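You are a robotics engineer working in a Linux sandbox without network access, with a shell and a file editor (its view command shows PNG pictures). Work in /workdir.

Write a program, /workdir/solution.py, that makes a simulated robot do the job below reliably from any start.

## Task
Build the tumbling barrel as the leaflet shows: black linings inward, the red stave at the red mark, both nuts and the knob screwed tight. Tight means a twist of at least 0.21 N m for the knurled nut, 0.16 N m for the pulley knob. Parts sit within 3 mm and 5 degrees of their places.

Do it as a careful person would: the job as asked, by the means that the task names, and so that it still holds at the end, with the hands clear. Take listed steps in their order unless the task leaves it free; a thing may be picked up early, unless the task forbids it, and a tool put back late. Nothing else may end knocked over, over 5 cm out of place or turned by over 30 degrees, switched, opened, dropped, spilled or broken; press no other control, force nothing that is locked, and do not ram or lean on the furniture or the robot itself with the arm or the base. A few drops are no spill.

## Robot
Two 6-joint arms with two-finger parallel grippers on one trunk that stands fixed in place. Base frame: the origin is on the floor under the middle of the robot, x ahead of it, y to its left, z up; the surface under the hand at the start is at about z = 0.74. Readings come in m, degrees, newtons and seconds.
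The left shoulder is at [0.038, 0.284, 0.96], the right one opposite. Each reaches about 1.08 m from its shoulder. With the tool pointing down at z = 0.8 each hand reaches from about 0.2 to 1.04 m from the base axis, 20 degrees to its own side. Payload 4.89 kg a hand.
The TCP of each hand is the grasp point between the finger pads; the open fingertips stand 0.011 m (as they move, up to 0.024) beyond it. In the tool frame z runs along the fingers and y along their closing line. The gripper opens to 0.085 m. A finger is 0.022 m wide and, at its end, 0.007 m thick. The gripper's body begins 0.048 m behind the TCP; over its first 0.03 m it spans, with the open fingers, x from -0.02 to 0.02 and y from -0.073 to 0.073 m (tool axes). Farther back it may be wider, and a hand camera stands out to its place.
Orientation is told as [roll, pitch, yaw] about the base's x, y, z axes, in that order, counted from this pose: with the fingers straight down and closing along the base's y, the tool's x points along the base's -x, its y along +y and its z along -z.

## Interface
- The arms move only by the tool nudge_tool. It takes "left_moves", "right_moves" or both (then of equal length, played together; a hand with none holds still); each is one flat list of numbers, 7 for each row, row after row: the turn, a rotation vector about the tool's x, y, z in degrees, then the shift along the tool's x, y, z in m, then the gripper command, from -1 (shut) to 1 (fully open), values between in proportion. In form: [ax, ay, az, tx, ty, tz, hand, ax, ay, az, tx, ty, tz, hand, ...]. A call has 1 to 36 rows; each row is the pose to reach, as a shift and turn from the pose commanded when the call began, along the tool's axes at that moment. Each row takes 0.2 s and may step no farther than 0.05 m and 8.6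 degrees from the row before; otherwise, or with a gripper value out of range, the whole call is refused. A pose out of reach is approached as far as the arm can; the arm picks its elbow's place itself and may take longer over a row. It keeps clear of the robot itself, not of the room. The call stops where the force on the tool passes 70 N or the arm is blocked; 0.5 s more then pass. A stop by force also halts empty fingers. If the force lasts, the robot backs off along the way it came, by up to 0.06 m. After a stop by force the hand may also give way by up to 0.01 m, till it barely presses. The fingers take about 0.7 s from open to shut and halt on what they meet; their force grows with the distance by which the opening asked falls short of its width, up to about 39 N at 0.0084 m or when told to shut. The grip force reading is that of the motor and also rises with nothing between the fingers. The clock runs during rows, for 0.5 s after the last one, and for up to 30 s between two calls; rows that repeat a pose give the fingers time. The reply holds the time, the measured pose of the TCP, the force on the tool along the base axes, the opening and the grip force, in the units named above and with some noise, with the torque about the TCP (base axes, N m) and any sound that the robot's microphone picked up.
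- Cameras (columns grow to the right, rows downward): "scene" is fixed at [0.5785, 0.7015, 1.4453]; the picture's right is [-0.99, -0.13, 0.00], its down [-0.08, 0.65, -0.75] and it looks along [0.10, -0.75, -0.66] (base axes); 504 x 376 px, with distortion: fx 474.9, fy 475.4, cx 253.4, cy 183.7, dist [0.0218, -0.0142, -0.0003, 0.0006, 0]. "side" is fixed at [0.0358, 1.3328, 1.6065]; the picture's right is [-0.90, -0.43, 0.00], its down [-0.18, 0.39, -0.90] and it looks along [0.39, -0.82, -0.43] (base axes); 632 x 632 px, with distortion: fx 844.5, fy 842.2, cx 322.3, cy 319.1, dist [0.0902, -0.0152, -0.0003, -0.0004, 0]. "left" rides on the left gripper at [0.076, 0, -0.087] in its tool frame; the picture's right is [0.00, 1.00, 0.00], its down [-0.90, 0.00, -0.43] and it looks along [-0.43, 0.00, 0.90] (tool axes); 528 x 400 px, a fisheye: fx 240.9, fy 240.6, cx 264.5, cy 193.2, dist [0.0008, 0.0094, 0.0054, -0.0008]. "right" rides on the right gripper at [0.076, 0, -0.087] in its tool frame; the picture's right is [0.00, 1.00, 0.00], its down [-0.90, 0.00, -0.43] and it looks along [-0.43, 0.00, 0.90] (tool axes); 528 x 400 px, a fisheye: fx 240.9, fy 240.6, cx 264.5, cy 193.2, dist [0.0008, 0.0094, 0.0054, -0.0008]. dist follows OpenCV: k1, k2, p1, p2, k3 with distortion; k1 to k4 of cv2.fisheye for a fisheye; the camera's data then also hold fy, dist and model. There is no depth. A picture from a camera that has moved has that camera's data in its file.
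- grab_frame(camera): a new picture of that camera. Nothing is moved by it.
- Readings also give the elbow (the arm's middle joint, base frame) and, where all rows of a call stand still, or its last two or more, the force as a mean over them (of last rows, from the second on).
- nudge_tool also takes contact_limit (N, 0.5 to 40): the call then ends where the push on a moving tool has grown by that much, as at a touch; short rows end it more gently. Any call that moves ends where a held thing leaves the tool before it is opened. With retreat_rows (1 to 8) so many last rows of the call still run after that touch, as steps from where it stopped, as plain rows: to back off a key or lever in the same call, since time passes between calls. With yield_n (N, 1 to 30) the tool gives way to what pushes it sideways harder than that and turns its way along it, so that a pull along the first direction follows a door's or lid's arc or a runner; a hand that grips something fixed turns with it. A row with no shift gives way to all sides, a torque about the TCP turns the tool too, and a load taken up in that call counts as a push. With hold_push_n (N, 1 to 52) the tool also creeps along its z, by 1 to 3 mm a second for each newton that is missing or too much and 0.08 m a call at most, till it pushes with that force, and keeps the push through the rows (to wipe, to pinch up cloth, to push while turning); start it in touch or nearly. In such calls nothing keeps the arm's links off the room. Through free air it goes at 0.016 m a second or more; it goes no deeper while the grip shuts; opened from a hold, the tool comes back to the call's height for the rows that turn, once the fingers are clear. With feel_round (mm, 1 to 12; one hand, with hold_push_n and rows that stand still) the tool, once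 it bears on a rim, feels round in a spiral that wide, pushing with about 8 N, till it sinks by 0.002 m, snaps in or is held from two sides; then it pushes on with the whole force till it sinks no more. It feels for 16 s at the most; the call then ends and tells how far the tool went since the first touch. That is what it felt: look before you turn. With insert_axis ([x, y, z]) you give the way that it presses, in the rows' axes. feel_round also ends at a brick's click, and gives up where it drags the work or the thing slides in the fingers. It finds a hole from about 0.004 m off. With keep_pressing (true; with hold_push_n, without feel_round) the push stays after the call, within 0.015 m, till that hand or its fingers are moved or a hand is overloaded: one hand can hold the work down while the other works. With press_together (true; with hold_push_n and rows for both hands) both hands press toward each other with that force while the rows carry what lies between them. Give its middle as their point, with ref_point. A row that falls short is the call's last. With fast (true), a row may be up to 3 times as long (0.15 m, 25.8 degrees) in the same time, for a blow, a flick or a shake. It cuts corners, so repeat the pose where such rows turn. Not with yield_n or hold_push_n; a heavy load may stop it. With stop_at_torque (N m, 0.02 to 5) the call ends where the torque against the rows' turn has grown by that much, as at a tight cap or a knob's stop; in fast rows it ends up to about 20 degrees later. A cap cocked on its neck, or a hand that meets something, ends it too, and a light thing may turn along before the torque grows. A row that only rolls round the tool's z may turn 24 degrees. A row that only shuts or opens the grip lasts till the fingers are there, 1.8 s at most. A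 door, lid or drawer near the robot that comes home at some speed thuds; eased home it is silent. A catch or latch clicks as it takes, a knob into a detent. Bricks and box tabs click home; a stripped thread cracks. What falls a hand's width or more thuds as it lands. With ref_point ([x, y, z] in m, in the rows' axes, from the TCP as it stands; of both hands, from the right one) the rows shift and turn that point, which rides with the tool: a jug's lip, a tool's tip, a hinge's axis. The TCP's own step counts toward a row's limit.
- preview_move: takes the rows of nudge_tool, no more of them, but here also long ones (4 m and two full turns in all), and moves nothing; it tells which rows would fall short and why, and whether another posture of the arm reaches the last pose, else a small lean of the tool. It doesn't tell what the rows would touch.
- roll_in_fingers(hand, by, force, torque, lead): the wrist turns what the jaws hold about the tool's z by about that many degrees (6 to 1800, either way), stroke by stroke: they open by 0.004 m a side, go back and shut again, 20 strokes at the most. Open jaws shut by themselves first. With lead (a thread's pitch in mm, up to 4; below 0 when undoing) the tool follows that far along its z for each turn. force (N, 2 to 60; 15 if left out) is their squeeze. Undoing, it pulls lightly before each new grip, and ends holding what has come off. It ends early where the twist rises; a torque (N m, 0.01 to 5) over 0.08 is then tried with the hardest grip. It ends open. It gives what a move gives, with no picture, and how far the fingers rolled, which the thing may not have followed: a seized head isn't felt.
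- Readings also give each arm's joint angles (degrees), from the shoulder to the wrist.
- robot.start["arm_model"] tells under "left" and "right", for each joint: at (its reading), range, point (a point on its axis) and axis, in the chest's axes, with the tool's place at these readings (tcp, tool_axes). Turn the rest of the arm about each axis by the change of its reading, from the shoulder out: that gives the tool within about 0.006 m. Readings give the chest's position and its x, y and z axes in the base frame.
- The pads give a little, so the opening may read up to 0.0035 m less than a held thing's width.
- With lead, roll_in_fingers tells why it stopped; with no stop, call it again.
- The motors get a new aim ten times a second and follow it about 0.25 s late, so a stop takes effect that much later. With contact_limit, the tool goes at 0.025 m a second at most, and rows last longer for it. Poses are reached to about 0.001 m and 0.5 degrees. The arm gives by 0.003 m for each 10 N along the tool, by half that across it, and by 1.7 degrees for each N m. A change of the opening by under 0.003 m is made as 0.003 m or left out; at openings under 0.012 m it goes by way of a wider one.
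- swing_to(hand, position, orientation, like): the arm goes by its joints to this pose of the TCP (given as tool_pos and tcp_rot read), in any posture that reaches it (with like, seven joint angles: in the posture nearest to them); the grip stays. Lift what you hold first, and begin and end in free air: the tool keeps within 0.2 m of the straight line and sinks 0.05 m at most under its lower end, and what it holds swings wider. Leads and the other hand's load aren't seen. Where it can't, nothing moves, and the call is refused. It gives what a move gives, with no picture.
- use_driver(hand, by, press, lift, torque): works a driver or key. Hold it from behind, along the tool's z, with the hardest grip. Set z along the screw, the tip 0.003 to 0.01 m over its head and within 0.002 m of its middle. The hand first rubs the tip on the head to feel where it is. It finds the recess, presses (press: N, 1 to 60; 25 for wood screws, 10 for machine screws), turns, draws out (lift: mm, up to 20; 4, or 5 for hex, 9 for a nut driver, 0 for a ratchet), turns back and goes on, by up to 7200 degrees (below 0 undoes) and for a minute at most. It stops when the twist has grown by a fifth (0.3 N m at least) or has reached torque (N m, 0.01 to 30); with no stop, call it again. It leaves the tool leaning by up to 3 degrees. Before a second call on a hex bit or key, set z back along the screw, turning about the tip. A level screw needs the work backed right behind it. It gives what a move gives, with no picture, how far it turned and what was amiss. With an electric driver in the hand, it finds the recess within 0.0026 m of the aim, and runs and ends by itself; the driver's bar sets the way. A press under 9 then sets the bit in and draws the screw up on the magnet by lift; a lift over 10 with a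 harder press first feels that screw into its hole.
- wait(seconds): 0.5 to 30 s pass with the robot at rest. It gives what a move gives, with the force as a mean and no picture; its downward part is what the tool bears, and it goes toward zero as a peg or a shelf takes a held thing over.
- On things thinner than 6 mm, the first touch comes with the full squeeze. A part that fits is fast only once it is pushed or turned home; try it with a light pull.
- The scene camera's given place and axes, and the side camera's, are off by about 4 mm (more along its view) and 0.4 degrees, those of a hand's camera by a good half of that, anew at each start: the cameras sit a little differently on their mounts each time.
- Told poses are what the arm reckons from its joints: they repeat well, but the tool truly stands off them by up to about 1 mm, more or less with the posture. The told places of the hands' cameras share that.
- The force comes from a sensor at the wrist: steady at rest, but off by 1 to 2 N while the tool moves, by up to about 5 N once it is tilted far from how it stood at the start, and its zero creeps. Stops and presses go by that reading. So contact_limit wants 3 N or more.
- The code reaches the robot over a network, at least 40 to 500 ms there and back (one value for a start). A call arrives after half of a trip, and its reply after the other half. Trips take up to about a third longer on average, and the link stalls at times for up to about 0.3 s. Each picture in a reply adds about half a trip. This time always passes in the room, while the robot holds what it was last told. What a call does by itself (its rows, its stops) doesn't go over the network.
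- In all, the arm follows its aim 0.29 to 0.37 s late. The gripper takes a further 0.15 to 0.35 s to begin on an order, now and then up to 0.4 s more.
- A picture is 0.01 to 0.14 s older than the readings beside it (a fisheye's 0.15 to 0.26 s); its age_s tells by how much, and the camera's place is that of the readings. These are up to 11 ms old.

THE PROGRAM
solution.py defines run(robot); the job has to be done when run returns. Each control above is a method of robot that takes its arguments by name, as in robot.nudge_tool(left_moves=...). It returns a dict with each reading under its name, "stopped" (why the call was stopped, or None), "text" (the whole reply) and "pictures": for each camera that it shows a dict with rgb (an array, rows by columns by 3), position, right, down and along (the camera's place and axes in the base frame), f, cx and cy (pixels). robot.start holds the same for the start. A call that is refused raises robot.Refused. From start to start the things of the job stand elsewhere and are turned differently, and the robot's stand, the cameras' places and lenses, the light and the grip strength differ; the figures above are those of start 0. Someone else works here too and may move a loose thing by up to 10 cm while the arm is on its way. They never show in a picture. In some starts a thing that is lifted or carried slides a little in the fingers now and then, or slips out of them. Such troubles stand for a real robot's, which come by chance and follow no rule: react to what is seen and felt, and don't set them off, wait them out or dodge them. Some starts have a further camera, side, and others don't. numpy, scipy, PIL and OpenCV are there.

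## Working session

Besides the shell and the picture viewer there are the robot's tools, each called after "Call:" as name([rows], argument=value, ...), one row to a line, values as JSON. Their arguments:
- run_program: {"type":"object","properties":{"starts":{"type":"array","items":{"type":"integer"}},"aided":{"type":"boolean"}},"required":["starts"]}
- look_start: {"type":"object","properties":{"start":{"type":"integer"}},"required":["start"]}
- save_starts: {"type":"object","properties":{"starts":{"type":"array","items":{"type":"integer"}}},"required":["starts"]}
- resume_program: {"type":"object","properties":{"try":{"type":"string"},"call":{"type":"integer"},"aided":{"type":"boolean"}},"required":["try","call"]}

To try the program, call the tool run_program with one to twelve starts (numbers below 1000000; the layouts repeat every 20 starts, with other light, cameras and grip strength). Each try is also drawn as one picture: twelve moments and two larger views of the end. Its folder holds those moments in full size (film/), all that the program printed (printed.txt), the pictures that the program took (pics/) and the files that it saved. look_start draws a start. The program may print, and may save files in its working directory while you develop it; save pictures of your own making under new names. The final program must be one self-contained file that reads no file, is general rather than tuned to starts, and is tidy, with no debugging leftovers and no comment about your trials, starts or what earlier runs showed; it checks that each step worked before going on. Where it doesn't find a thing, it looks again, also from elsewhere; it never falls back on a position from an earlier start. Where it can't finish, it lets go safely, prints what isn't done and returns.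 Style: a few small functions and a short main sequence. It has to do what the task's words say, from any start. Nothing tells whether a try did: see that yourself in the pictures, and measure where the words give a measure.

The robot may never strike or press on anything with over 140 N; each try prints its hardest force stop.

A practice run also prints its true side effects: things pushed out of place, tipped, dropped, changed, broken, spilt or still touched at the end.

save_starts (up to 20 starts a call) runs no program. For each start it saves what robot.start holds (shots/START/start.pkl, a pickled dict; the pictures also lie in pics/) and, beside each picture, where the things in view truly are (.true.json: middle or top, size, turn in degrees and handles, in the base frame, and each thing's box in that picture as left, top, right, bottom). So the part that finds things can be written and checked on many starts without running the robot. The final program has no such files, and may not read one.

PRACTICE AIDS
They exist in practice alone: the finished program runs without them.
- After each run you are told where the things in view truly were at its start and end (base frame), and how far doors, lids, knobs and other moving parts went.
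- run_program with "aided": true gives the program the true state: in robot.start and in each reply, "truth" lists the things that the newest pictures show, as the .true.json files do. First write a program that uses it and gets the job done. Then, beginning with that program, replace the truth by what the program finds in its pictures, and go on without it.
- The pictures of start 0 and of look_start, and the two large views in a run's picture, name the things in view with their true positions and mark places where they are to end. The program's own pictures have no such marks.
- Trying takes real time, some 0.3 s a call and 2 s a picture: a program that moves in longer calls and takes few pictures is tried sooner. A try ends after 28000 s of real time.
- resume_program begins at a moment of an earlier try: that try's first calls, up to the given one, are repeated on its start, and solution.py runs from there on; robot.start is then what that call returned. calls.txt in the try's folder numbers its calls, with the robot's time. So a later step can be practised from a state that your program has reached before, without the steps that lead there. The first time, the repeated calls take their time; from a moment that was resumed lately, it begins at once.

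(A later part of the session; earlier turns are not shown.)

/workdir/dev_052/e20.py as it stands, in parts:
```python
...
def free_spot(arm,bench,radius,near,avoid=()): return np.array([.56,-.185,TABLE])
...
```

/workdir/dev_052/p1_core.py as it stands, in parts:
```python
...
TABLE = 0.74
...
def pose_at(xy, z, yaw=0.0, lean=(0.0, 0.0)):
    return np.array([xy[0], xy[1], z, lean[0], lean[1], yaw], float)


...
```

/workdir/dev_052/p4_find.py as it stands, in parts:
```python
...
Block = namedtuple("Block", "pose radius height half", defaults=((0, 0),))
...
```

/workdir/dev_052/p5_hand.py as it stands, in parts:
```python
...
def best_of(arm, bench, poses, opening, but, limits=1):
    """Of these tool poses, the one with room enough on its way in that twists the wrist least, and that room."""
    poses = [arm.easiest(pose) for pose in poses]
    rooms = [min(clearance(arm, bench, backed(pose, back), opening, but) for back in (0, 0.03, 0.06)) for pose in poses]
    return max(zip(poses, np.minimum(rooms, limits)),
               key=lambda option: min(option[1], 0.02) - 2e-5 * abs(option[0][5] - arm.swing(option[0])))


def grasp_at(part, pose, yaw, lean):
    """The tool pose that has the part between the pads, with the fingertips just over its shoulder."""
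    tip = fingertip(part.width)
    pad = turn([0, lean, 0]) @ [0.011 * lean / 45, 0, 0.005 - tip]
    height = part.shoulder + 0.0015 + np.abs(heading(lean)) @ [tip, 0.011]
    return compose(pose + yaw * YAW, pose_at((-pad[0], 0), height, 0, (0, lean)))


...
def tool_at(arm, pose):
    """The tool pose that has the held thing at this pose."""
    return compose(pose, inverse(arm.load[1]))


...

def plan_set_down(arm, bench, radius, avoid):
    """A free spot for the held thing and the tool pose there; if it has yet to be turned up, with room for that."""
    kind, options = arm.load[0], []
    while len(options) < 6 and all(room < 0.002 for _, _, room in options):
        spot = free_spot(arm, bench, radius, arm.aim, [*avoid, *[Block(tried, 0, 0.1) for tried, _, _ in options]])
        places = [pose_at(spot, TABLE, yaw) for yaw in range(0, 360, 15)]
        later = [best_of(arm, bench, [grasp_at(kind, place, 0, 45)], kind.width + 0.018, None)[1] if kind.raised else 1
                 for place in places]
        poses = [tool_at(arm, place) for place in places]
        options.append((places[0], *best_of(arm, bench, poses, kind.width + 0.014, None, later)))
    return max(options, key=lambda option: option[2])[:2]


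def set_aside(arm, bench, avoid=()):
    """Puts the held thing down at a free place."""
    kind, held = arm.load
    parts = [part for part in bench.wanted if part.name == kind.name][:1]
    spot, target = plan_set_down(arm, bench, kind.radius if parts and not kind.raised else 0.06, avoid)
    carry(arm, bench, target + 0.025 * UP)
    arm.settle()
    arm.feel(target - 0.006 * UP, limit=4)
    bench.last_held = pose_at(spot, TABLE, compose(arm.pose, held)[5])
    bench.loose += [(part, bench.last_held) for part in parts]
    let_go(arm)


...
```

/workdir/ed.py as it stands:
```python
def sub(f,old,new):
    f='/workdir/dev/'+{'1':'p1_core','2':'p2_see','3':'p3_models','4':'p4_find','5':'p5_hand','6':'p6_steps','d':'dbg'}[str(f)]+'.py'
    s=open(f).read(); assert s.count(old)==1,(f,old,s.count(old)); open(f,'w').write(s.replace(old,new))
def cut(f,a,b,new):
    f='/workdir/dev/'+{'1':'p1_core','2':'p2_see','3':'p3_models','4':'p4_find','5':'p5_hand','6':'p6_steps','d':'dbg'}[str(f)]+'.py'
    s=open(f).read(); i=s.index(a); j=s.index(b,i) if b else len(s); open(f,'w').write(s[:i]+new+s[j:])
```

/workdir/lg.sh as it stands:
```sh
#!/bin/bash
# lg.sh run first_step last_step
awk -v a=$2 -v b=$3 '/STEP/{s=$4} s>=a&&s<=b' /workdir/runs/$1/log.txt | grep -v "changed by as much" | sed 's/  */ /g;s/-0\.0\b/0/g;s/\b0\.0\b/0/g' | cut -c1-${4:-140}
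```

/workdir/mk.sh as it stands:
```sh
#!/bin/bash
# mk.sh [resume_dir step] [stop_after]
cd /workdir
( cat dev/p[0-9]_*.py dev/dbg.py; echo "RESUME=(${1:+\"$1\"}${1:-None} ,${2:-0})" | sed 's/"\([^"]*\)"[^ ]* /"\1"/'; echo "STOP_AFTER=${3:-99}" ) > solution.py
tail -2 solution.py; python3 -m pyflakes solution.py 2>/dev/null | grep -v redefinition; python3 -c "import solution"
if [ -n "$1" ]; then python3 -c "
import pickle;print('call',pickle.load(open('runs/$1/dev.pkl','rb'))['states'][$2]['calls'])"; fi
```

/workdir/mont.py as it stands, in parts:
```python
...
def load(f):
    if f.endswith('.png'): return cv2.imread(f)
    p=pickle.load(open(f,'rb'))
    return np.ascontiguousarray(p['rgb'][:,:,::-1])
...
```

```bash
cd /workdir; python3 - <<'E'
from ed import *
cut(5,"def plan_set_down","def set_aside",'''def room_to_retake(arm, bench, kind, place):
    """The room to spare for taking a thing from this place: from above, or at a lean if it is yet to be turned up."""
    if isinstance(kind, Post):
        return 1
    lean, spread, wanted = (45, 0.018, 0) if kind.raised else (0, 0.022, 0.006)
    return best_of(arm, bench, [grasp_at(kind, place, 0, lean)], kind.width + spread, None)[1] - wanted


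def plan_set_down(arm, bench, radius, avoid):
    """A free spot from which the held thing can be taken again, and the tool pose there."""
    kind, options = arm.load[0], []
    while len(options) < 6 and all(room < 0.002 for _, _, room in options):
        spot = free_spot(arm, bench, radius, arm.aim, [*avoid, *[Block(tried, 0, 0.1) for tried, _, _ in options]])
        places = [pose_at(spot, TABLE, yaw) for yaw in range(0, 360, 15)]
        later = [room_to_retake(arm, bench, kind, place) for place in places]
        poses = [tool_at(arm, place) for place in places]
        options.append((places[0], *best_of(arm, bench, poses, kind.width + 0.014, None, later)))
    return max(options, key=lambda option: option[2])[:2]


''')
E
./mk.sh 052_start42 15 16
```

```text
RESUME=("052_start42",15)
STOP_AFTER=16
call 348
```

Call:
resume_program(try="052_start42", call=348)

```text
start 42: the program ran to its end; ended at 779 s after 60 calls; force stops 0; side effects: none; picture: runs/053_start42/film.png
truly, at the start (base frame, m): barrel foot middle [0.585, -0.132, 0.824], turned -86.0 degrees; barrel stave middle [0.491, 0.197, 0.806], turned 73.0 degrees; barrel stave middle [0.539, 0.183, 0.806], turned 73.0 degrees; barrel stave middle [0.587, 0.168, 0.806], turned 73.0 degrees; barrel stave middle [0.634, 0.153, 0.806], turned 73.0 degrees; red hatch stave middle [0.467, 0.121, 0.806], turned 73.0 degrees; barrel stave middle [0.515, 0.106, 0.806], turned 73.0 degrees; barrel stave middle [0.563, 0.091, 0.806], turned 73.0 degrees; barrel stave middle [0.611, 0.077, 0.806], turned 73.0 degrees; lifter bar middle [0.544, 0.249, 0.8], turned -107.0 degrees; lifter bar middle [0.62, 0.225, 0.8], turned -107.0 degrees; barrel top plate middle [0.605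, -0.362, 0.776], turned -87.0 degrees; nylon spacer middle [0.44, -0.192, 0.744], turned 139.0 degrees; nylon spacer middle [0.437, -0.081, 0.744], turned 179.0 degrees; belt pulley middle [0.853, -0.394, 0.748], turned 163.0 degrees; knurled nut middle [0.461, -0.302, 0.746], turned 81.0 degrees
truly, at the end (base frame, m): barrel foot middle [0.585, -0.132, 0.824], turned -86.0 degrees; barrel stave middle [0.526, -0.112, 0.812], turned 72.0 degrees; barrel stave middle [0.557, -0.075, 0.812], turned 27.0 degrees; barrel stave middle [0.605, -0.072, 0.812], turned -18.0 degrees; barrel stave middle [0.642, -0.102, 0.812], turned -64.0 degrees; red hatch stave middle [0.529, -0.16, 0.812], turned 117.0 degrees; barrel stave middle [0.645, -0.151, 0.812], turned -108.0 degrees; barrel stave middle [0.614, -0.187, 0.812], turned -153.0 degrees; barrel stave middle [0.567, -0.191, 0.812], turned 162.0 degrees; lifter bar middle [0.583, -0.102, 0.806], turned 94.0 degrees; lifter bar middle [0.588, -0.161, 0.806], turned 94.0 degrees; barrel top plate middle [0.586, -0.132, 0.9], turned -86.0 degrees; nylon spacer middle [0.58, -0.047, 0.886], turned 153.0 degrees; nylon spacer middle [0.591, -0.216, 0.886], turned 178.0 degrees; belt pulley middle [0.853, -0.394, 0.748], turned 163.0 degrees; knurled nut middle [0.461, -0.302, 0.746], turned 81.0 degrees
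dev stop
calls 408 t 778.6 views 6
```

```bash
cd /workdir; ./mk.sh
```

```text
RESUME=(None ,0)
STOP_AFTER=99
```

Call:
run_program(starts=[50,51,52,53,54,55,56,57,58,59,60,61])

```text
start 50: the program ran to its end; ended at 1381 s after 707 calls; force stops 0; side effects: none; picture: runs/054_start50/film.png
truly, at the start (base frame, m): barrel foot middle [0.724, -0.016, 0.824], turned -84.0 degrees; barrel stave middle [0.619, 0.251, 0.806], turned 91.0 degrees; barrel stave middle [0.669, 0.252, 0.806], turned 91.0 degrees; barrel stave middle [0.719, 0.253, 0.806], turned 91.0 degrees; barrel stave middle [0.769, 0.254, 0.806], turned 91.0 degrees; red hatch stave middle [0.621, 0.171, 0.806], turned 91.0 degrees; barrel stave middle [0.671, 0.172, 0.806], turned 91.0 degrees; barrel stave middle [0.721, 0.173, 0.806], turned 91.0 degrees; barrel stave middle [0.771, 0.174, 0.806], turned 91.0 degrees; lifter bar middle [0.652, 0.316, 0.8], turned -89.0 degrees; lifter bar middle [0.732, 0.318, 0.8], turned -89.0 degrees; barrel top plate middle [0.748, -0.256, 0.776], turned -92.0 degrees; nylon spacer middle [0.54, -0.03, 0.744], turned 36.0 degrees; nylon spacer middle [0.486, 0.048, 0.744], turned -16.0 degrees; belt pulley middle [0.867, -0.428, 0.748], turned 147.0 degrees; knurled nut middle [0.605, -0.273, 0.746], turned 54.0 degrees
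truly, at the end (base frame, m): barrel foot middle [0.725, -0.016, 0.824], turned -84.0 degrees; barrel stave middle [0.664, 0.003, 0.812], turned 73.0 degrees; barrel stave middle [0.742, 0.045, 0.812], turned -17.0 degrees; barrel stave middle [0.779, 0.015, 0.812], turned -61.0 degrees; barrel stave middle [0.695, 0.04, 0.812], turned 28.0 degrees; red hatch stave middle [0.669, -0.045, 0.812], turned 119.0 degrees; barrel stave middle [0.755, -0.071, 0.812], turned -152.0 degrees; barrel stave middle [0.707, -0.076, 0.812], turned 163.0 degrees; barrel stave middle [0.785, -0.033, 0.812], turned -107.0 degrees; lifter bar middle [0.722, 0.014, 0.806], turned 96.0 degrees; lifter bar middle [0.728, -0.045, 0.806], turned 96.0 degrees; barrel top plate middle [0.724, -0.015, 0.9], turned -84.0 degrees; nylon spacer middle [0.715, 0.069, 0.886], turned 25.0 degrees; nylon spacer middle [0.732, -0.1, 0.886], turned -53.0 degrees; belt pulley middle [0.724, -0.015, 0.914], turned -178.0 degrees; knurled nut middle [0.716, 0.069, 0.897], turned 119.0 degrees
The barrel is built.
calls 707 t 1381.0 views 85

start 51: the program ran to its end; ended at 1553 s after 698 calls; force stops 0; side effects: none; picture: runs/054_start51/film.png
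truly, at the start (base frame, m): barrel foot middle [0.616, 0.016, 0.824], turned -88.0 degrees; barrel stave middle [0.533, 0.294, 0.806], turned 82.0 degrees; barrel stave middle [0.583, 0.287, 0.806], turned 82.0 degrees; barrel stave middle [0.632, 0.28, 0.806], turned 82.0 degrees; barrel stave middle [0.682, 0.273, 0.806], turned 82.0 degrees; red hatch stave middle [0.522, 0.214, 0.806], turned 82.0 degrees; barrel stave middle [0.572, 0.207, 0.806], turned 82.0 degrees; barrel stave middle [0.621, 0.2, 0.806], turned 82.0 degrees; barrel stave middle [0.671, 0.193, 0.806], turned 82.0 degrees; lifter bar middle [0.577, 0.353, 0.8], turned -98.0 degrees; lifter bar middle [0.656, 0.342, 0.8], turned -98.0 degrees; barrel top plate middle [0.677, -0.25, 0.776], turned 77.0 degrees; nylon spacer middle [0.47, 0.092, 0.744], turned 33.0 degrees; nylon spacer middle [0.481, -0.18, 0.744], turned -82.0 degrees; belt pulley middle [0.501, -0.433, 0.748], turned -118.0 degrees; knurled nut middle [0.464, -0.251, 0.746], turned -58.0 degrees
truly, at the end (base frame, m): barrel foot middle [0.616, 0.016, 0.824], turned -88.0 degrees; barrel stave middle [0.557, 0.039, 0.812], turned 69.0 degrees; barrel stave middle [0.59, 0.074, 0.812], turned 24.0 degrees; barrel stave middle [0.674, 0.043, 0.812], turned -66.0 degrees; barrel stave middle [0.639, 0.075, 0.812], turned -21.0 degrees; red hatch stave middle [0.559, -0.009, 0.812], turned 114.0 degrees; barrel stave middle [0.676, -0.005, 0.812], turned -111.0 degrees; barrel stave middle [0.594, -0.043, 0.812], turned 160.0 degrees; barrel stave middle [0.642, -0.041, 0.812], turned -156.0 degrees; lifter bar middle [0.615, 0.046, 0.806], turned 92.0 degrees; lifter bar middle [0.617, -0.013, 0.806], turned 92.0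 degrees; barrel top plate middle [0.616, 0.016, 0.9], turned 91.0 degrees; nylon spacer middle [0.618, -0.069, 0.886], turned 113.0 degrees; nylon spacer middle [0.613, 0.101, 0.886], turned -66.0 degrees; belt pulley middle [0.616, 0.016, 0.914], turned -93.0 degrees; knurled nut middle [0.619, -0.069, 0.897], turned 38.0 degrees
The barrel is built.
calls 698 t 1553.0 views 83

start 52: the program ran to its end; ended at 1800 s after 920 calls; force stops 0; side effects: none; picture: runs/054_start52/film.png
truly, at the start (base frame, m): barrel foot middle [0.767, -0.054, 0.824], turned -86.0 degrees; barrel stave middle [0.718, 0.223, 0.806], turned 110.0 degrees; barrel stave middle [0.765, 0.24, 0.806], turned 110.0 degrees; barrel stave middle [0.812, 0.257, 0.806], turned 110.0 degrees; barrel stave middle [0.859, 0.274, 0.806], turned 110.0 degrees; red hatch stave middle [0.745, 0.148, 0.806], turned 110.0 degrees; barrel stave middle [0.792, 0.165, 0.806], turned 110.0 degrees; barrel stave middle [0.839, 0.182, 0.806], turned 110.0 degrees; barrel stave middle [0.886, 0.199, 0.806], turned 110.0 degrees; lifter bar middle [0.729, 0.296, 0.8], turned -70.0 degrees; lifter bar middle [0.804, 0.323, 0.8], turned -70.0 degrees; barrel top plate middle [0.802, -0.376, 0.776], turned 83.0 degrees; nylon spacer middle [0.711, -0.201, 0.744], turned -63.0 degrees; nylon spacer middle [0.624, 0.029, 0.744], turned -147.0 degrees; belt pulley middle [0.636, -0.57, 0.748], turned -139.0 degrees; knurled nut middle [0.764, -0.218, 0.746], turned 177.0 degrees
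truly, at the end (base frame, m): barrel foot middle [0.709, -0.025, 0.824], turned -87.0 degrees; barrel stave middle [0.769, -0.045, 0.812], turned -109.0 degrees; barrel stave middle [0.766, 0.003, 0.812], turned -64.0 degrees; barrel stave middle [0.682, 0.032, 0.812], turned 26.0 degrees; barrel stave middle [0.649, -0.005, 0.812], turned 71.0 degrees; red hatch stave middle [0.653, -0.053, 0.812], turned 116.0 degrees; barrel stave middle [0.69, -0.085, 0.812], turned 161.0 degrees; barrel stave middle [0.737, -0.081, 0.812], turned -154.0 degrees; barrel stave middle [0.729, 0.035, 0.812], turned -19.0 degrees; lifter bar middle [0.707, 0.005, 0.806], turned -87.0 degrees; lifter bar middle [0.711, -0.055, 0.806], turned -86.0 degrees; barrel top plate middle [0.709, -0.025, 0.9], turned 93.0 degrees; nylon spacer middle [0.703, 0.06, 0.886], turned -180.0 degrees; nylon spacer middle [0.713, -0.11, 0.886], turned -135.0 degrees; belt pulley middle [0.709, -0.025, 0.914], turned -86.0 degrees; knurled nut middle [0.714, -0.11, 0.897], turned -100.0 degrees
Trouble with a stave: the stave has slid too far in the fingers.
Trouble with a stave: the stave has slipped out of the fingers.
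The barrel is built.
calls 920 t 1799.6 views 122

start 53: the program ran to its end; ended at 1330 s after 672 calls; force stops 0; side effects: none; picture: runs/054_start53/film.png
truly, at the start (base frame, m): barrel foot middle [0.607, -0.064, 0.824], turned -77.0 degrees; barrel stave middle [0.499, 0.209, 0.806], turned 113.0 degrees; barrel stave middle [0.545, 0.229, 0.806], turned 113.0 degrees; barrel stave middle [0.591, 0.249, 0.806], turned 113.0 degrees; barrel stave middle [0.637, 0.269, 0.806], turned 113.0 degrees; red hatch stave middle [0.531, 0.136, 0.806], turned 113.0 degrees; barrel stave middle [0.577, 0.156, 0.806], turned 113.0 degrees; barrel stave middle [0.623, 0.175, 0.806], turned 113.0 degrees; barrel stave middle [0.669, 0.195, 0.806], turned 113.0 degrees; lifter bar middle [0.506, 0.283, 0.8], turned -67.0 degrees; lifter bar middle [0.579, 0.315, 0.8], turned -67.0 degrees; barrel top plate middle [0.653, -0.308, 0.776], turned -92.0 degrees; nylon spacer middle [0.435, -0.08, 0.744], turned -30.0 degrees; nylon spacer middle [0.452, -0.283, 0.744], turned -93.0 degrees; belt pulley middle [0.634, -0.502, 0.748], turned 151.0 degrees; knurled nut middle [0.499, -0.279, 0.746], turned 117.0 degrees
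truly, at the end (base frame, m): barrel foot middle [0.608, -0.064, 0.824], turned -77.0 degrees; barrel stave middle [0.659, -0.028, 0.812], turned -55.0 degrees; barrel stave middle [0.618, -0.002, 0.812], turned -10.0 degrees; barrel stave middle [0.571, -0.013, 0.812], turned 35.0 degrees; barrel stave middle [0.545, -0.054, 0.812], turned 80.0 degrees; red hatch stave middle [0.556, -0.1, 0.812], turned 125.0 degrees; barrel stave middle [0.597, -0.126, 0.812], turned 170.0 degrees; barrel stave middle [0.645, -0.115, 0.812], turned -145.0 degrees; barrel stave middle [0.67, -0.074, 0.812], turned -100.0 degrees; lifter bar middle [0.601, -0.035, 0.806], turned -77.0 degrees; lifter bar middle [0.614, -0.093, 0.806], turned -77.0 degrees; barrel top plate middle [0.608, -0.064, 0.9], turned -78.0 degrees; nylon spacer middle [0.625, -0.147, 0.886], turned -79.0 degrees; nylon spacer middle [0.589, 0.019, 0.886], turned -73.0 degrees; belt pulley middle [0.608, -0.064, 0.914], turned -169.0 degrees; knurled nut middle [0.626, -0.147, 0.897], turned -152.0 degrees
The barrel is built.
calls 672 t 1330.4 views 80

start 54: the program ran to its end; ended at 1598 s after 748 calls; force stops 0; side effects: none; picture: runs/054_start54/film.png
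truly, at the start (base frame, m): barrel foot middle [0.796, -0.078, 0.824], turned -93.0 degrees; barrel stave middle [0.752, 0.233, 0.806], turned 91.0 degrees; barrel stave middle [0.802, 0.234, 0.806], turned 91.0 degrees; barrel stave middle [0.852, 0.236, 0.806], turned 91.0 degrees; barrel stave middle [0.902, 0.237, 0.806], turned 91.0 degrees; red hatch stave middle [0.755, 0.153, 0.806], turned 91.0 degrees; barrel stave middle [0.805, 0.154, 0.806], turned 91.0 degrees; barrel stave middle [0.854, 0.156, 0.806], turned 91.0 degrees; barrel stave middle [0.904, 0.157, 0.806], turned 91.0 degrees; lifter bar middle [0.786, 0.299, 0.8], turned -89.0 degrees; lifter bar middle [0.866, 0.301, 0.8], turned -89.0 degrees; barrel top plate middle [0.835, -0.317, 0.776], turned -7.0 degrees; nylon spacer middle [0.687, -0.224, 0.744], turned 72.0 degrees; nylon spacer middle [0.598, -0.068, 0.744], turned -76.0 degrees; belt pulley middle [0.616, -0.536, 0.748], turned 4.0 degrees; knurled nut middle [0.643, -0.31, 0.746], turned 146.0 degrees
truly, at the end (base frame, m): barrel foot middle [0.721, -0.03, 0.824], turned -97.0 degrees; barrel stave middle [0.776, -0.061, 0.812], turned -120.0 degrees; barrel stave middle [0.753, 0.024, 0.812], turned -29.0 degrees; barrel stave middle [0.58, 0.167, 0.745], turned -105.0 degrees; barrel stave middle [0.902, 0.237, 0.806], turned 91.0 degrees; red hatch stave middle [0.66, -0.047, 0.812], turned 106.0 degrees; barrel stave middle [0.691, -0.085, 0.812], turned 151.0 degrees; barrel stave middle [0.738, -0.091, 0.812], turned -164.0 degrees; barrel stave middle [0.785, -0.013, 0.812], turned -74.0 degrees; lifter bar middle [0.724, 0.0, 0.806], turned -97.0 degrees; lifter bar middle [0.718, -0.06, 0.806], turned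 -97.0 degrees; barrel top plate middle [0.835, -0.317, 0.776], turned -7.0 degrees; nylon spacer middle [0.687, -0.224, 0.744], turned 72.0 degrees; nylon spacer middle [0.598, -0.128, 0.744], turned -77.0 degrees; belt pulley middle [0.616, -0.536, 0.748], turned 4.0 degrees; knurled nut middle [0.643, -0.31, 0.746], turned 146.0 degrees
Trouble with a stave: the stave has slipped out of the fingers.
Trouble with a stave: something is in the way to the stave.
Trouble with a stave: the left arm cannot reach [ 0.733  0.043  0.866 33.144 15.969 24.517].
Trouble with a stave: the stave has slipped out of the fingers.
Trouble with a stave: the stave has slipped out of the fingers.
Trouble with a stave: the stave has slipped out of the fingers.
Trouble with a stave: the stave has slipped out of the fingers.
Trouble with a stave: the stave has slipped out of the fingers.
Trouble with a stave: the stave has slipped out of the fingers.
Trouble with a stave: the stave has slipped out of the fingers.
Not done: a stave, a stave, clearing the left hand, the top plate, the spacer, the spacer, the nut, the nut, tightening the nut, tightening the nut, tightening the nut, tightening the nut, tightening the nut, the pulley, the knob, tightening the knob, tightening the knob, clearing the right hand.
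calls 748 t 1597.4 views 148

start 55: the program ran to its end; ended at 1491 s after 784 calls; force stops 0; side effects: none; picture: runs/054_start55/film.png
truly, at the start (base frame, m): barrel foot middle [0.753, -0.017, 0.824], turned 179.0 degrees; barrel stave middle [0.614, 0.236, 0.806], turned 114.0 degrees; barrel stave middle [0.659, 0.256, 0.806], turned 114.0 degrees; barrel stave middle [0.705, 0.276, 0.806], turned 114.0 degrees; barrel stave middle [0.751, 0.297, 0.806], turned 114.0 degrees; red hatch stave middle [0.646, 0.163, 0.806], turned 114.0 degrees; barrel stave middle [0.692, 0.183, 0.806], turned 114.0 degrees; barrel stave middle [0.738, 0.203, 0.806], turned 114.0 degrees; barrel stave middle [0.783, 0.224, 0.806], turned 114.0 degrees; lifter bar middle [0.619, 0.31, 0.8], turned -66.0 degrees; lifter bar middle [0.692, 0.342, 0.8], turned -66.0 degrees; barrel top plate middle [0.729, -0.251, 0.776], turned -94.0 degrees; nylon spacer middle [0.587, 0.024, 0.744], turned -1.0 degrees; nylon spacer middle [0.83, -0.394, 0.744], turned 147.0 degrees; belt pulley middle [0.678, -0.471, 0.748], turned 56.0 degrees; knurled nut middle [0.555, -0.24, 0.746], turned -82.0 degrees
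truly, at the end (base frame, m): barrel foot middle [0.722, -0.007, 0.824], turned 180.0 degrees; barrel stave middle [0.746, -0.065, 0.812], turned -157.0 degrees; barrel stave middle [0.78, -0.03, 0.812], turned -112.0 degrees; barrel stave middle [0.78, 0.017, 0.812], turned -68.0 degrees; barrel stave middle [0.746, 0.051, 0.812], turned -23.0 degrees; red hatch stave middle [0.697, 0.051, 0.812], turned 23.0 degrees; barrel stave middle [0.663, 0.017, 0.812], turned 68.0 degrees; barrel stave middle [0.663, -0.031, 0.812], turned 113.0 degrees; barrel stave middle [0.698, -0.065, 0.812], turned 157.0 degrees; lifter bar middle [0.752, -0.007, 0.806], turned 0.0 degrees; lifter bar middle [0.692, -0.007, 0.806], turned 0.0 degrees; barrel top plate middle [0.722, -0.006, 0.9], turned -1.0 degrees; nylon spacer middle [0.806, -0.007, 0.886], turned -4.0 degrees; nylon spacer middle [0.636, -0.006, 0.886], turned 170.0 degrees; belt pulley middle [0.722, -0.006, 0.914], turned 175.0 degrees; knurled nut middle [0.807, -0.007, 0.897], turned -19.0 degrees
The barrel is built.
calls 784 t 1491.4 views 98

start 56: the program ran to its end; ended at 1480 s after 758 calls; force stops 0; side effects: none; picture: runs/054_start56/film.png
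truly, at the start (base frame, m): barrel foot middle [0.721, -0.016, 0.824], turned -89.0 degrees; barrel stave middle [0.647, 0.306, 0.806], turned 66.0 degrees; barrel stave middle [0.693, 0.286, 0.806], turned 66.0 degrees; barrel stave middle [0.739, 0.266, 0.806], turned 66.0 degrees; barrel stave middle [0.785, 0.245, 0.806], turned 66.0 degrees; red hatch stave middle [0.615, 0.233, 0.806], turned 66.0 degrees; barrel stave middle [0.661, 0.213, 0.806], turned 66.0 degrees; barrel stave middle [0.707, 0.192, 0.806], turned 66.0 degrees; barrel stave middle [0.752, 0.172, 0.806], turned 66.0 degrees; lifter bar middle [0.706, 0.351, 0.8], turned -114.0 degrees; lifter bar middle [0.779, 0.319, 0.8], turned -114.0 degrees; barrel top plate middle [0.826, -0.296, 0.776], turned -89.0 degrees; nylon spacer middle [0.574, -0.134, 0.744], turned -27.0 degrees; nylon spacer middle [0.897, -0.099, 0.744], turned -160.0 degrees; belt pulley middle [0.575, -0.368, 0.748], turned 74.0 degrees; knurled nut middle [0.664, -0.152, 0.746], turned -179.0 degrees
truly, at the end (base frame, m): barrel foot middle [0.721, -0.016, 0.824], turned -89.0 degrees; barrel stave middle [0.663, 0.007, 0.812], turned 69.0 degrees; barrel stave middle [0.695, 0.042, 0.812], turned 24.0 degrees; barrel stave middle [0.743, 0.043, 0.812], turned -21.0 degrees; barrel stave middle [0.779, 0.01, 0.812], turned -66.0 degrees; red hatch stave middle [0.664, -0.041, 0.812], turned 114.0 degrees; barrel stave middle [0.78, -0.039, 0.812], turned -111.0 degrees; barrel stave middle [0.747, -0.073, 0.812], turned -156.0 degrees; barrel stave middle [0.7, -0.075, 0.812], turned 159.0 degrees; lifter bar middle [0.721, 0.014, 0.806], turned 92.0 degrees; lifter bar middle [0.722, -0.046, 0.806], turned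 92.0 degrees; barrel top plate middle [0.721, -0.015, 0.9], turned -89.0 degrees; nylon spacer middle [0.719, 0.069, 0.886], turned -28.0 degrees; nylon spacer middle [0.722, -0.101, 0.886], turned -179.0 degrees; belt pulley middle [0.722, -0.016, 0.914], turned 90.0 degrees; knurled nut middle [0.723, -0.101, 0.897], turned -87.0 degrees
Trouble with the nut: the nut has slipped out of the fingers.
The barrel is built.
calls 758 t 1479.8 views 93

start 57: the program ran to its end; ended at 1491 s after 719 calls; force stops 0; side effects: none; picture: runs/054_start57/film.png
truly, at the start (base frame, m): barrel foot middle [0.729, 0.007, 0.824], turned -90.0 degrees; barrel stave middle [0.653, 0.31, 0.806], turned 84.0 degrees; barrel stave middle [0.703, 0.305, 0.806], turned 84.0 degrees; barrel stave middle [0.752, 0.299, 0.806], turned 84.0 degrees; barrel stave middle [0.802, 0.294, 0.806], turned 84.0 degrees; red hatch stave middle [0.645, 0.23, 0.806], turned 84.0 degrees; barrel stave middle [0.694, 0.225, 0.806], turned 84.0 degrees; barrel stave middle [0.744, 0.22, 0.806], turned 84.0 degrees; barrel stave middle [0.794, 0.215, 0.806], turned 84.0 degrees; lifter bar middle [0.694, 0.371, 0.8], turned -96.0 degrees; lifter bar middle [0.774, 0.363, 0.8], turned -96.0 degrees; barrel top plate middle [0.716, -0.249, 0.776], turned -71.0 degrees; nylon spacer middle [0.588, 0.003, 0.744], turned 95.0 degrees; nylon spacer middle [0.659, -0.454, 0.744], turned -157.0 degrees; belt pulley middle [0.589, -0.485, 0.748], turned -164.0 degrees; knurled nut middle [0.548, -0.197, 0.746], turned 51.0 degrees
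truly, at the end (base frame, m): barrel foot middle [0.73, 0.007, 0.824], turned -91.0 degrees; barrel stave middle [0.672, 0.032, 0.812], turned 67.0 degrees; barrel stave middle [0.706, 0.066, 0.812], turned 22.0 degrees; barrel stave middle [0.788, 0.031, 0.812], turned -68.0 degrees; barrel stave middle [0.754, 0.065, 0.812], turned -23.0 degrees; red hatch stave middle [0.672, -0.017, 0.812], turned 112.0 degrees; barrel stave middle [0.789, -0.017, 0.812], turned -113.0 degrees; barrel stave middle [0.706, -0.051, 0.812], turned 157.0 degrees; barrel stave middle [0.755, -0.051, 0.812], turned -158.0 degrees; lifter bar middle [0.731, 0.037, 0.806], turned 90.0 degrees; lifter bar middle [0.73, -0.023, 0.806], turned 90.0 degrees; barrel top plate middle [0.73, 0.007, 0.9], turned -91.0 degrees; nylon spacer middle [0.729, -0.078, 0.886], turned 18.0 degrees; nylon spacer middle [0.731, 0.092, 0.886], turned 156.0 degrees; belt pulley middle [0.73, 0.007, 0.914], turned -90.0 degrees; knurled nut middle [0.729, -0.078, 0.897], turned 140.0 degrees
The barrel is built.
calls 719 t 1491.0 views 85

start 58: the program ran to its end; ended at 1332 s after 689 calls; force stops 0; side effects: none; picture: runs/054_start58/film.png
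truly, at the start (base frame, m): barrel foot middle [0.583, -0.002, 0.824], turned -83.0 degrees; barrel stave middle [0.586, 0.256, 0.806], turned 102.0 degrees; barrel stave middle [0.635, 0.267, 0.806], turned 102.0 degrees; barrel stave middle [0.683, 0.278, 0.806], turned 102.0 degrees; barrel stave middle [0.732, 0.288, 0.806], turned 102.0 degrees; red hatch stave middle [0.603, 0.178, 0.806], turned 102.0 degrees; barrel stave middle [0.652, 0.189, 0.806], turned 102.0 degrees; barrel stave middle [0.7, 0.199, 0.806], turned 102.0 degrees; barrel stave middle [0.749, 0.21, 0.806], turned 102.0 degrees; lifter bar middle [0.606, 0.327, 0.8], turned -78.0 degrees; lifter bar middle [0.684, 0.344, 0.8], turned -78.0 degrees; barrel top plate middle [0.678, -0.3, 0.776], turned 175.0 degrees; nylon spacer middle [0.441, 0.187, 0.744], turned 58.0 degrees; nylon spacer middle [0.43, 0.003, 0.744], turned 77.0 degrees; belt pulley middle [0.469, -0.385, 0.748], turned 61.0 degrees; knurled nut middle [0.512, -0.233, 0.746], turned -8.0 degrees
truly, at the end (base frame, m): barrel foot middle [0.583, -0.002, 0.824], turned -83.0 degrees; barrel stave middle [0.644, -0.018, 0.812], turned -105.0 degrees; barrel stave middle [0.599, 0.059, 0.812], turned -15.0 degrees; barrel stave middle [0.551, 0.052, 0.812], turned 30.0 degrees; barrel stave middle [0.522, 0.013, 0.812], turned 75.0 degrees; red hatch stave middle [0.529, -0.034, 0.812], turned 120.0 degrees; barrel stave middle [0.567, -0.063, 0.812], turned 165.0 degrees; barrel stave middle [0.615, -0.056, 0.812], turned -150.0 degrees; barrel stave middle [0.637, 0.03, 0.812], turned -60.0 degrees; lifter bar middle [0.579, 0.028, 0.806], turned -82.0 degrees; lifter bar middle [0.586, -0.032, 0.806], turned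 -83.0 degrees; barrel top plate middle [0.583, -0.002, 0.9], turned 97.0 degrees; nylon spacer middle [0.593, -0.087, 0.886], turned 20.0 degrees; nylon spacer middle [0.571, 0.082, 0.886], turned 69.0 degrees; belt pulley middle [0.583, -0.002, 0.914], turned 93.0 degrees; knurled nut middle [0.594, -0.086, 0.897], turned 75.0 degrees
The barrel is built.
calls 689 t 1331.5 views 82

start 59: the program ran to its end; ended at 1751 s after 865 calls; force stops 0; side effects: none; picture: runs/054_start59/film.png
truly, at the start (base frame, m): barrel foot middle [0.822, -0.025, 0.824], turned 84.0 degrees; barrel stave middle [0.727, 0.272, 0.806], turned 93.0 degrees; barrel stave middle [0.777, 0.274, 0.806], turned 93.0 degrees; barrel stave middle [0.827, 0.276, 0.806], turned 93.0 degrees; barrel stave middle [0.877, 0.278, 0.806], turned 93.0 degrees; red hatch stave middle [0.731, 0.192, 0.806], turned 93.0 degrees; barrel stave middle [0.781, 0.194, 0.806], turned 93.0 degrees; barrel stave middle [0.831, 0.196, 0.806], turned 93.0 degrees; barrel stave middle [0.881, 0.199, 0.806], turned 93.0 degrees; lifter bar middle [0.759, 0.338, 0.8], turned -87.0 degrees; lifter bar middle [0.839, 0.342, 0.8], turned -87.0 degrees; barrel top plate middle [0.841, -0.263, 0.776], turned 1.0 degrees; nylon spacer middle [0.663, -0.049, 0.744], turned -111.0 degrees; nylon spacer middle [0.652, 0.044, 0.744], turned 122.0 degrees; belt pulley middle [0.792, -0.427, 0.748], turned -116.0 degrees; knurled nut middle [0.692, -0.244, 0.746], turned 44.0 degrees
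truly, at the end (base frame, m): barrel foot middle [0.725, 0.0, 0.824], turned 85.0 degrees; barrel stave middle [0.665, -0.019, 0.812], turned 107.0 degrees; barrel stave middle [0.695, -0.055, 0.812], turned 152.0 degrees; barrel stave middle [0.743, -0.06, 0.812], turned -163.0 degrees; barrel stave middle [0.781, -0.029, 0.812], turned -118.0 degrees; red hatch stave middle [0.785, 0.019, 0.812], turned -73.0 degrees; barrel stave middle [0.755, 0.055, 0.812], turned -28.0 degrees; barrel stave middle [0.706, 0.06, 0.812], turned 17.0 degrees; barrel stave middle [0.67, 0.03, 0.812], turned 62.0 degrees; lifter bar middle [0.722, -0.03, 0.806], turned 84.0 degrees; lifter bar middle [0.728, 0.03, 0.806], turned 84.0 degrees; barrel top plate middle [0.726, -0.001, 0.9], turned -96.0 degrees; nylon spacer middle [0.717, -0.085, 0.886], turned 145.0 degrees; nylon spacer middle [0.734, 0.085, 0.886], turned -71.0 degrees; belt pulley middle [0.726, -0.001, 0.914], turned -4.0 degrees; knurled nut middle [0.733, 0.085, 0.897], turned 152.0 degrees
Trouble with the pulley: the pulley does not go home.
Trouble with the pulley: the pulley has slipped out of the fingers.
The barrel is built.
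calls 865 t 1751.3 views 116

start 60: the program ran to its end; ended at 1504 s after 820 calls; force stops 0; side effects: none; picture: runs/054_start60/film.png
truly, at the start (base frame, m): barrel foot middle [0.779, -0.047, 0.824], turned -89.0 degrees; barrel stave middle [0.669, 0.235, 0.806], turned 103.0 degrees; barrel stave middle [0.717, 0.246, 0.806], turned 103.0 degrees; barrel stave middle [0.766, 0.258, 0.806], turned 103.0 degrees; barrel stave middle [0.815, 0.269, 0.806], turned 103.0 degrees; red hatch stave middle [0.686, 0.157, 0.806], turned 103.0 degrees; barrel stave middle [0.735, 0.168, 0.806], turned 103.0 degrees; barrel stave middle [0.784, 0.18, 0.806], turned 103.0 degrees; barrel stave middle [0.833, 0.191, 0.806], turned 103.0 degrees; lifter bar middle [0.688, 0.307, 0.8], turned -77.0 degrees; lifter bar middle [0.766, 0.324, 0.8], turned -77.0 degrees; barrel top plate middle [0.841, -0.343, 0.776], turned -87.0 degrees; nylon spacer middle [0.591, 0.014, 0.744], turned 117.0 degrees; nylon spacer middle [0.688, -0.197, 0.744], turned 82.0 degrees; belt pulley middle [0.597, -0.475, 0.748], turned -9.0 degrees; knurled nut middle [0.695, -0.352, 0.746], turned -25.0 degrees
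truly, at the end (base frame, m): barrel foot middle [0.715, -0.013, 0.824], turned -90.0 degrees; barrel stave middle [0.773, 0.011, 0.812], turned -67.0 degrees; barrel stave middle [0.739, 0.045, 0.812], turned -22.0 degrees; barrel stave middle [0.69, 0.045, 0.812], turned 22.0 degrees; barrel stave middle [0.657, 0.011, 0.812], turned 68.0 degrees; red hatch stave middle [0.657, -0.037, 0.812], turned 113.0 degrees; barrel stave middle [0.692, -0.071, 0.812], turned 158.0 degrees; barrel stave middle [0.74, -0.071, 0.812], turned -157.0 degrees; barrel stave middle [0.774, -0.037, 0.812], turned -112.0 degrees; lifter bar middle [0.715, 0.017, 0.806], turned -89.0 degrees; lifter bar middle [0.716, -0.043, 0.806], turned -89.0 degrees; barrel top plate middle [0.715, -0.013, 0.9], turned -91.0 degrees; nylon spacer middle [0.715, -0.098, 0.886], turned 70.0 degrees; nylon spacer middle [0.714, 0.072, 0.886], turned 56.0 degrees; belt pulley middle [0.715, -0.013, 0.914], turned 2.0 degrees; knurled nut middle [0.716, -0.098, 0.897], turned 76.0 degrees
Trouble with the nut: the nut has slipped out of the fingers.
The barrel is built.
calls 820 t 1503.9 views 102

start 61: the program ran to its end; ended at 1458 s after 746 calls; force stops 0; side effects: none; picture: runs/054_start61/film.png
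truly, at the start (base frame, m): barrel foot middle [0.775, -0.012, 0.824], turned 13.0 degrees; barrel stave middle [0.699, 0.302, 0.806], turned 75.0 degrees; barrel stave middle [0.747, 0.289, 0.806], turned 75.0 degrees; barrel stave middle [0.796, 0.276, 0.806], turned 75.0 degrees; barrel stave middle [0.844, 0.262, 0.806], turned 75.0 degrees; red hatch stave middle [0.678, 0.225, 0.806], turned 75.0 degrees; barrel stave middle [0.726, 0.212, 0.806], turned 75.0 degrees; barrel stave middle [0.774, 0.198, 0.806], turned 75.0 degrees; barrel stave middle [0.823, 0.185, 0.806], turned 75.0 degrees; lifter bar middle [0.75, 0.355, 0.8], turned -105.0 degrees; lifter bar middle [0.827, 0.334, 0.8], turned -105.0 degrees; barrel top plate middle [0.84, -0.261, 0.776], turned -93.0 degrees; nylon spacer middle [0.582, -0.089, 0.744], turned 71.0 degrees; nylon spacer middle [0.593, 0.078, 0.744], turned 22.0 degrees; belt pulley middle [0.625, -0.447, 0.748], turned 70.0 degrees; knurled nut middle [0.623, -0.264, 0.746], turned -84.0 degrees
truly, at the end (base frame, m): barrel foot middle [0.723, -0.002, 0.824], turned 14.0 degrees; barrel stave middle [0.713, -0.065, 0.812], turned 172.0 degrees; barrel stave middle [0.672, -0.039, 0.812], turned 127.0 degrees; barrel stave middle [0.685, 0.048, 0.812], turned 37.0 degrees; barrel stave middle [0.661, 0.007, 0.812], turned 82.0 degrees; red hatch stave middle [0.76, -0.052, 0.812], turned -143.0 degrees; barrel stave middle [0.732, 0.06, 0.812], turned -8.0 degrees; barrel stave middle [0.785, -0.01, 0.812], turned -99.0 degrees; barrel stave middle [0.773, 0.036, 0.812], turned -53.0 degrees; lifter bar middle [0.693, -0.009, 0.806], turned -166.0 degrees; lifter bar middle [0.752, 0.005, 0.806], turned -166.0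 degrees; barrel top plate middle [0.723, -0.002, 0.9], turned 14.0 degrees; nylon spacer middle [0.64, -0.024, 0.886], turned 99.0 degrees; nylon spacer middle [0.805, 0.018, 0.886], turned 19.0 degrees; belt pulley middle [0.723, -0.002, 0.914], turned 106.0 degrees; knurled nut middle [0.64, -0.023, 0.897], turned 37.0 degrees
The barrel is built.
calls 746 t 1457.6 views 95
```

```bash
cd /workdir; ./lg.sh 054_start54 11 11 | grep -v -E "fit find_post|fit laid_flat|look .* (views_round|measure_)|fit measure" | cut -c1-170 | head -120
```

```text
300 631 STEP 11 a stave
300 631 top_grasp -> [852.3 236.4 855.0|0 0 91.8]
305 640 look 55 draw_post [853.0 236.1 928.0|-0.1 0.2 91.5] 
305 640 fit draw_post m0.55 d [-0.1 -0.1 0|0 0 -0.1] 
307 644 feel close_on [0.4 -0.3 0.4|-0.1 0.2 -0.3] F [-0.2 1. 1.2] w 0.0259
308 646 grip 0.0101 F [-0.4 0.9 1.4] 28.8
310 649 feel carry_post [0.3 -0.4 0.2|0 0.2 -0.3] F [-0.6 1.3 -0.7] w 0.0101
312 651 look 56 carry_post [852.6 236.2 887.6|-0.1 0.2 91.5] 
313 661 STOP stopped in row 19 (left hand): the held thing left the tool; the commanded pose is now the measured one
313 661 PRINT Trouble with a stave: the stave has slipped out of the fingers.
332 697 recover -> None
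351 732 find_post -> [693.2 126.4 741.8|27.3 12.9 -64.6]
351 732 top_grasp -> [716.6 76.9 836.0|27.3 12.9 25.4]
354 746 feel close_on [10.6 -20.6 39.2|-0.7 -0.7 -0.1] F [-1.6 5.1 0.9] w 0.0476
354 746 PRINT Trouble with a stave: something is in the way to the stave.
376 790 recover -> None
399 830 find_post -> [692.9 126.6 742.4|33.1 16.0 -65.5]
399 830 top_grasp -> [721.2 67.8 829.7|33.1 16.0 24.5]
400 839 PRINT Trouble with a stave: the left arm cannot reach [ 0.733 0.043 0.866 33.144 15.969 24.517].
418 875 recover -> None
441 915 find_post -> [727.4 66.4 777.5|-93.4 -49.3 -240.0]
444 930 feel close_on [-1.1 -0.5 -0.7|-0.2 0.2 0.3] F [-0.3 0.5 0.2] w 0.0721
445 933 grip 0.0549 F [-0.2 0.6 0.9] 28.9
446 934 pick_fallen -> None
446 934 free_spot -> [0.641 0.1558 0.74 ]
451 950 feel set_aside [0.4 0.4 6.1|-0.2 -0.3 0.2] F [-0.3 0.8 1.6] w 0.0549
453 953 set_aside -> None
472 987 find_post -> [701.4 157.4 745.0|1.7 -90.0 -178.9]
476 1008 feel close_on [0.2 0.7 0.1|0.1 -0.1 0.1] F [ 2.4 -0.1 -0.7] w 0.0724
477 1011 grip 0.0553 F [ 2.4 -0.3 -0.6] 28.8
478 1012 pick_fallen -> None
478 1012 free_spot -> [0.6366 0.156 0.74 ]
482 1028 feel set_aside [0.5 0.1 7.4|0.2 -0.1 -0.2] F [ 2.3 -0.5 0.5] w 0.0553
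484 1030 SOUND heard: thud
484 1030 set_aside -> None
507 1071 find_post -> [527.4 183.0 745.0|23.0 87.0 165.2]
510 1087 feel close_on [-0.9 -0.1 0.1|-0.2 0.1 0.4] F [-1.4 2.1 2.9] w 0.0721
511 1090 grip 0.0528 F [-2.1 2.4 3.2] 28.9
512 1091 STOP stopped in row 3 (left hand): the held thing left the tool; the commanded pose is now the measured one
512 1091 TROUBLE in pick_fallen the stave has slipped out of the fingers
512 1091 PRINT Trouble with a stave: the stave has slipped out of the fingers.
527 1121 recover -> None
542 1150 find_post -> [526.1 181.9 745.0|22.2 87.2 165.7]
545 1165 feel close_on [0 0.6 -0.4|0.1 0.1 0] F [-1.5 2.3 2.7] w 0.0724
546 1167 grip 0.0532 F [-1.5 2. 3.3] 28.6
547 1168 STOP stopped in row 3 (left hand): the held thing left the tool; the commanded pose is now the measured one
547 1168 TROUBLE in pick_fallen the stave has slipped out of the fingers
547 1168 PRINT Trouble with a stave: the stave has slipped out of the fingers.
562 1198 recover -> None
579 1230 find_post -> [525.4 182.5 745.0|22.2 87.2 165.7]
582 1245 feel close_on [0.2 -0.4 0.1|-0.2 -0.2 0] F [-1.4 2.9 2.9] w 0.0721
583 1248 grip 0.0536 F [-1.5 1.8 3.6] 29.1
584 1249 STOP stopped in row 3 (left hand): the held thing left the tool; the commanded pose is now the measured one
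584 1249 TROUBLE in pick_fallen the stave has slipped out of the fingers
584 1249 PRINT Trouble with a stave: the stave has slipped out of the fingers.
603 1284 recover -> None
622 1319 find_post -> [524.2 182.5 745.0|22.6 87.1 -194.5]
625 1334 feel close_on [0.1 -0.3 -0.6|-0.2 -0.2 -0.1] F [-2.3 2.6 3.3] w 0.0724
626 1336 grip 0.0528 F [-2.2 2. 3.5] 28.6
627 1338 STOP stopped in row 3 (left hand): the held thing left the tool; the commanded pose is now the measured one
627 1338 TROUBLE in pick_fallen the stave has slipped out of the fingers
627 1338 PRINT Trouble with a stave: the stave has slipped out of the fingers.
646 1372 recover -> None
669 1412 find_post -> [523.4 182.6 745.0|22.9 87.0 165.2]
672 1428 feel close_on [-0.5 0.1 0.3|0.1 0.2 0] F [-2.1 1.9 2.6] w 0.0724
673 1430 grip 0.0528 F [-1.8 1.6 2.9] 28.8
674 1431 STOP stopped in row 3 (left hand): the held thing left the tool; the commanded pose is now the measured one
674 1431 TROUBLE in pick_fallen the stave has slipped out of the fingers
674 1431 PRINT Trouble with a stave: the stave has slipped out of the fingers.
689 1461 recover -> None
704 1491 find_post -> [522.4 182.4 745.0|23.0 87.0 165.2]
707 1506 feel close_on [0.4 0.3 0.1|-0.1 0 0.1] F [-2.2 1.6 2.4] w 0.0721
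708 1509 grip 0.0528 F [-1.9 1.8 5.4] 28.8
709 1510 STOP stopped in row 3 (left hand): the held thing left the tool; the commanded pose is now the measured one
709 1510 TROUBLE in pick_fallen the stave has slipped out of the fingers
709 1510 PRINT Trouble with a stave: the stave has slipped out of the fingers.
724 1540 recover -> None
739 1569 find_post -> [521.7 182.3 745.0|22.5 87.1 -194.5]
742 1584 feel close_on [-0.1 0.1 0.4|0.1 0.1 0.1] F [-1.4 2.2 2.7] w 0.0724
743 1586 grip 0.0525 F [-1.8 2.4 5.4] 28.2
744 1588 STOP stopped in row 3 (left hand): the held thing left the tool; the commanded pose is now the measured one
744 1588 TROUBLE in pick_fallen the stave has slipped out of the fingers
744 1588 PRINT Trouble with a stave: the stave has slipped out of the fingers.
748 1597 PRINT Not done: a stave, a stave, clearing the left hand, the top plate, the spacer, the spacer, the nut, the nut, tightening the n
748 1597 PRINT calls 748 t 1597.4 views 148
```

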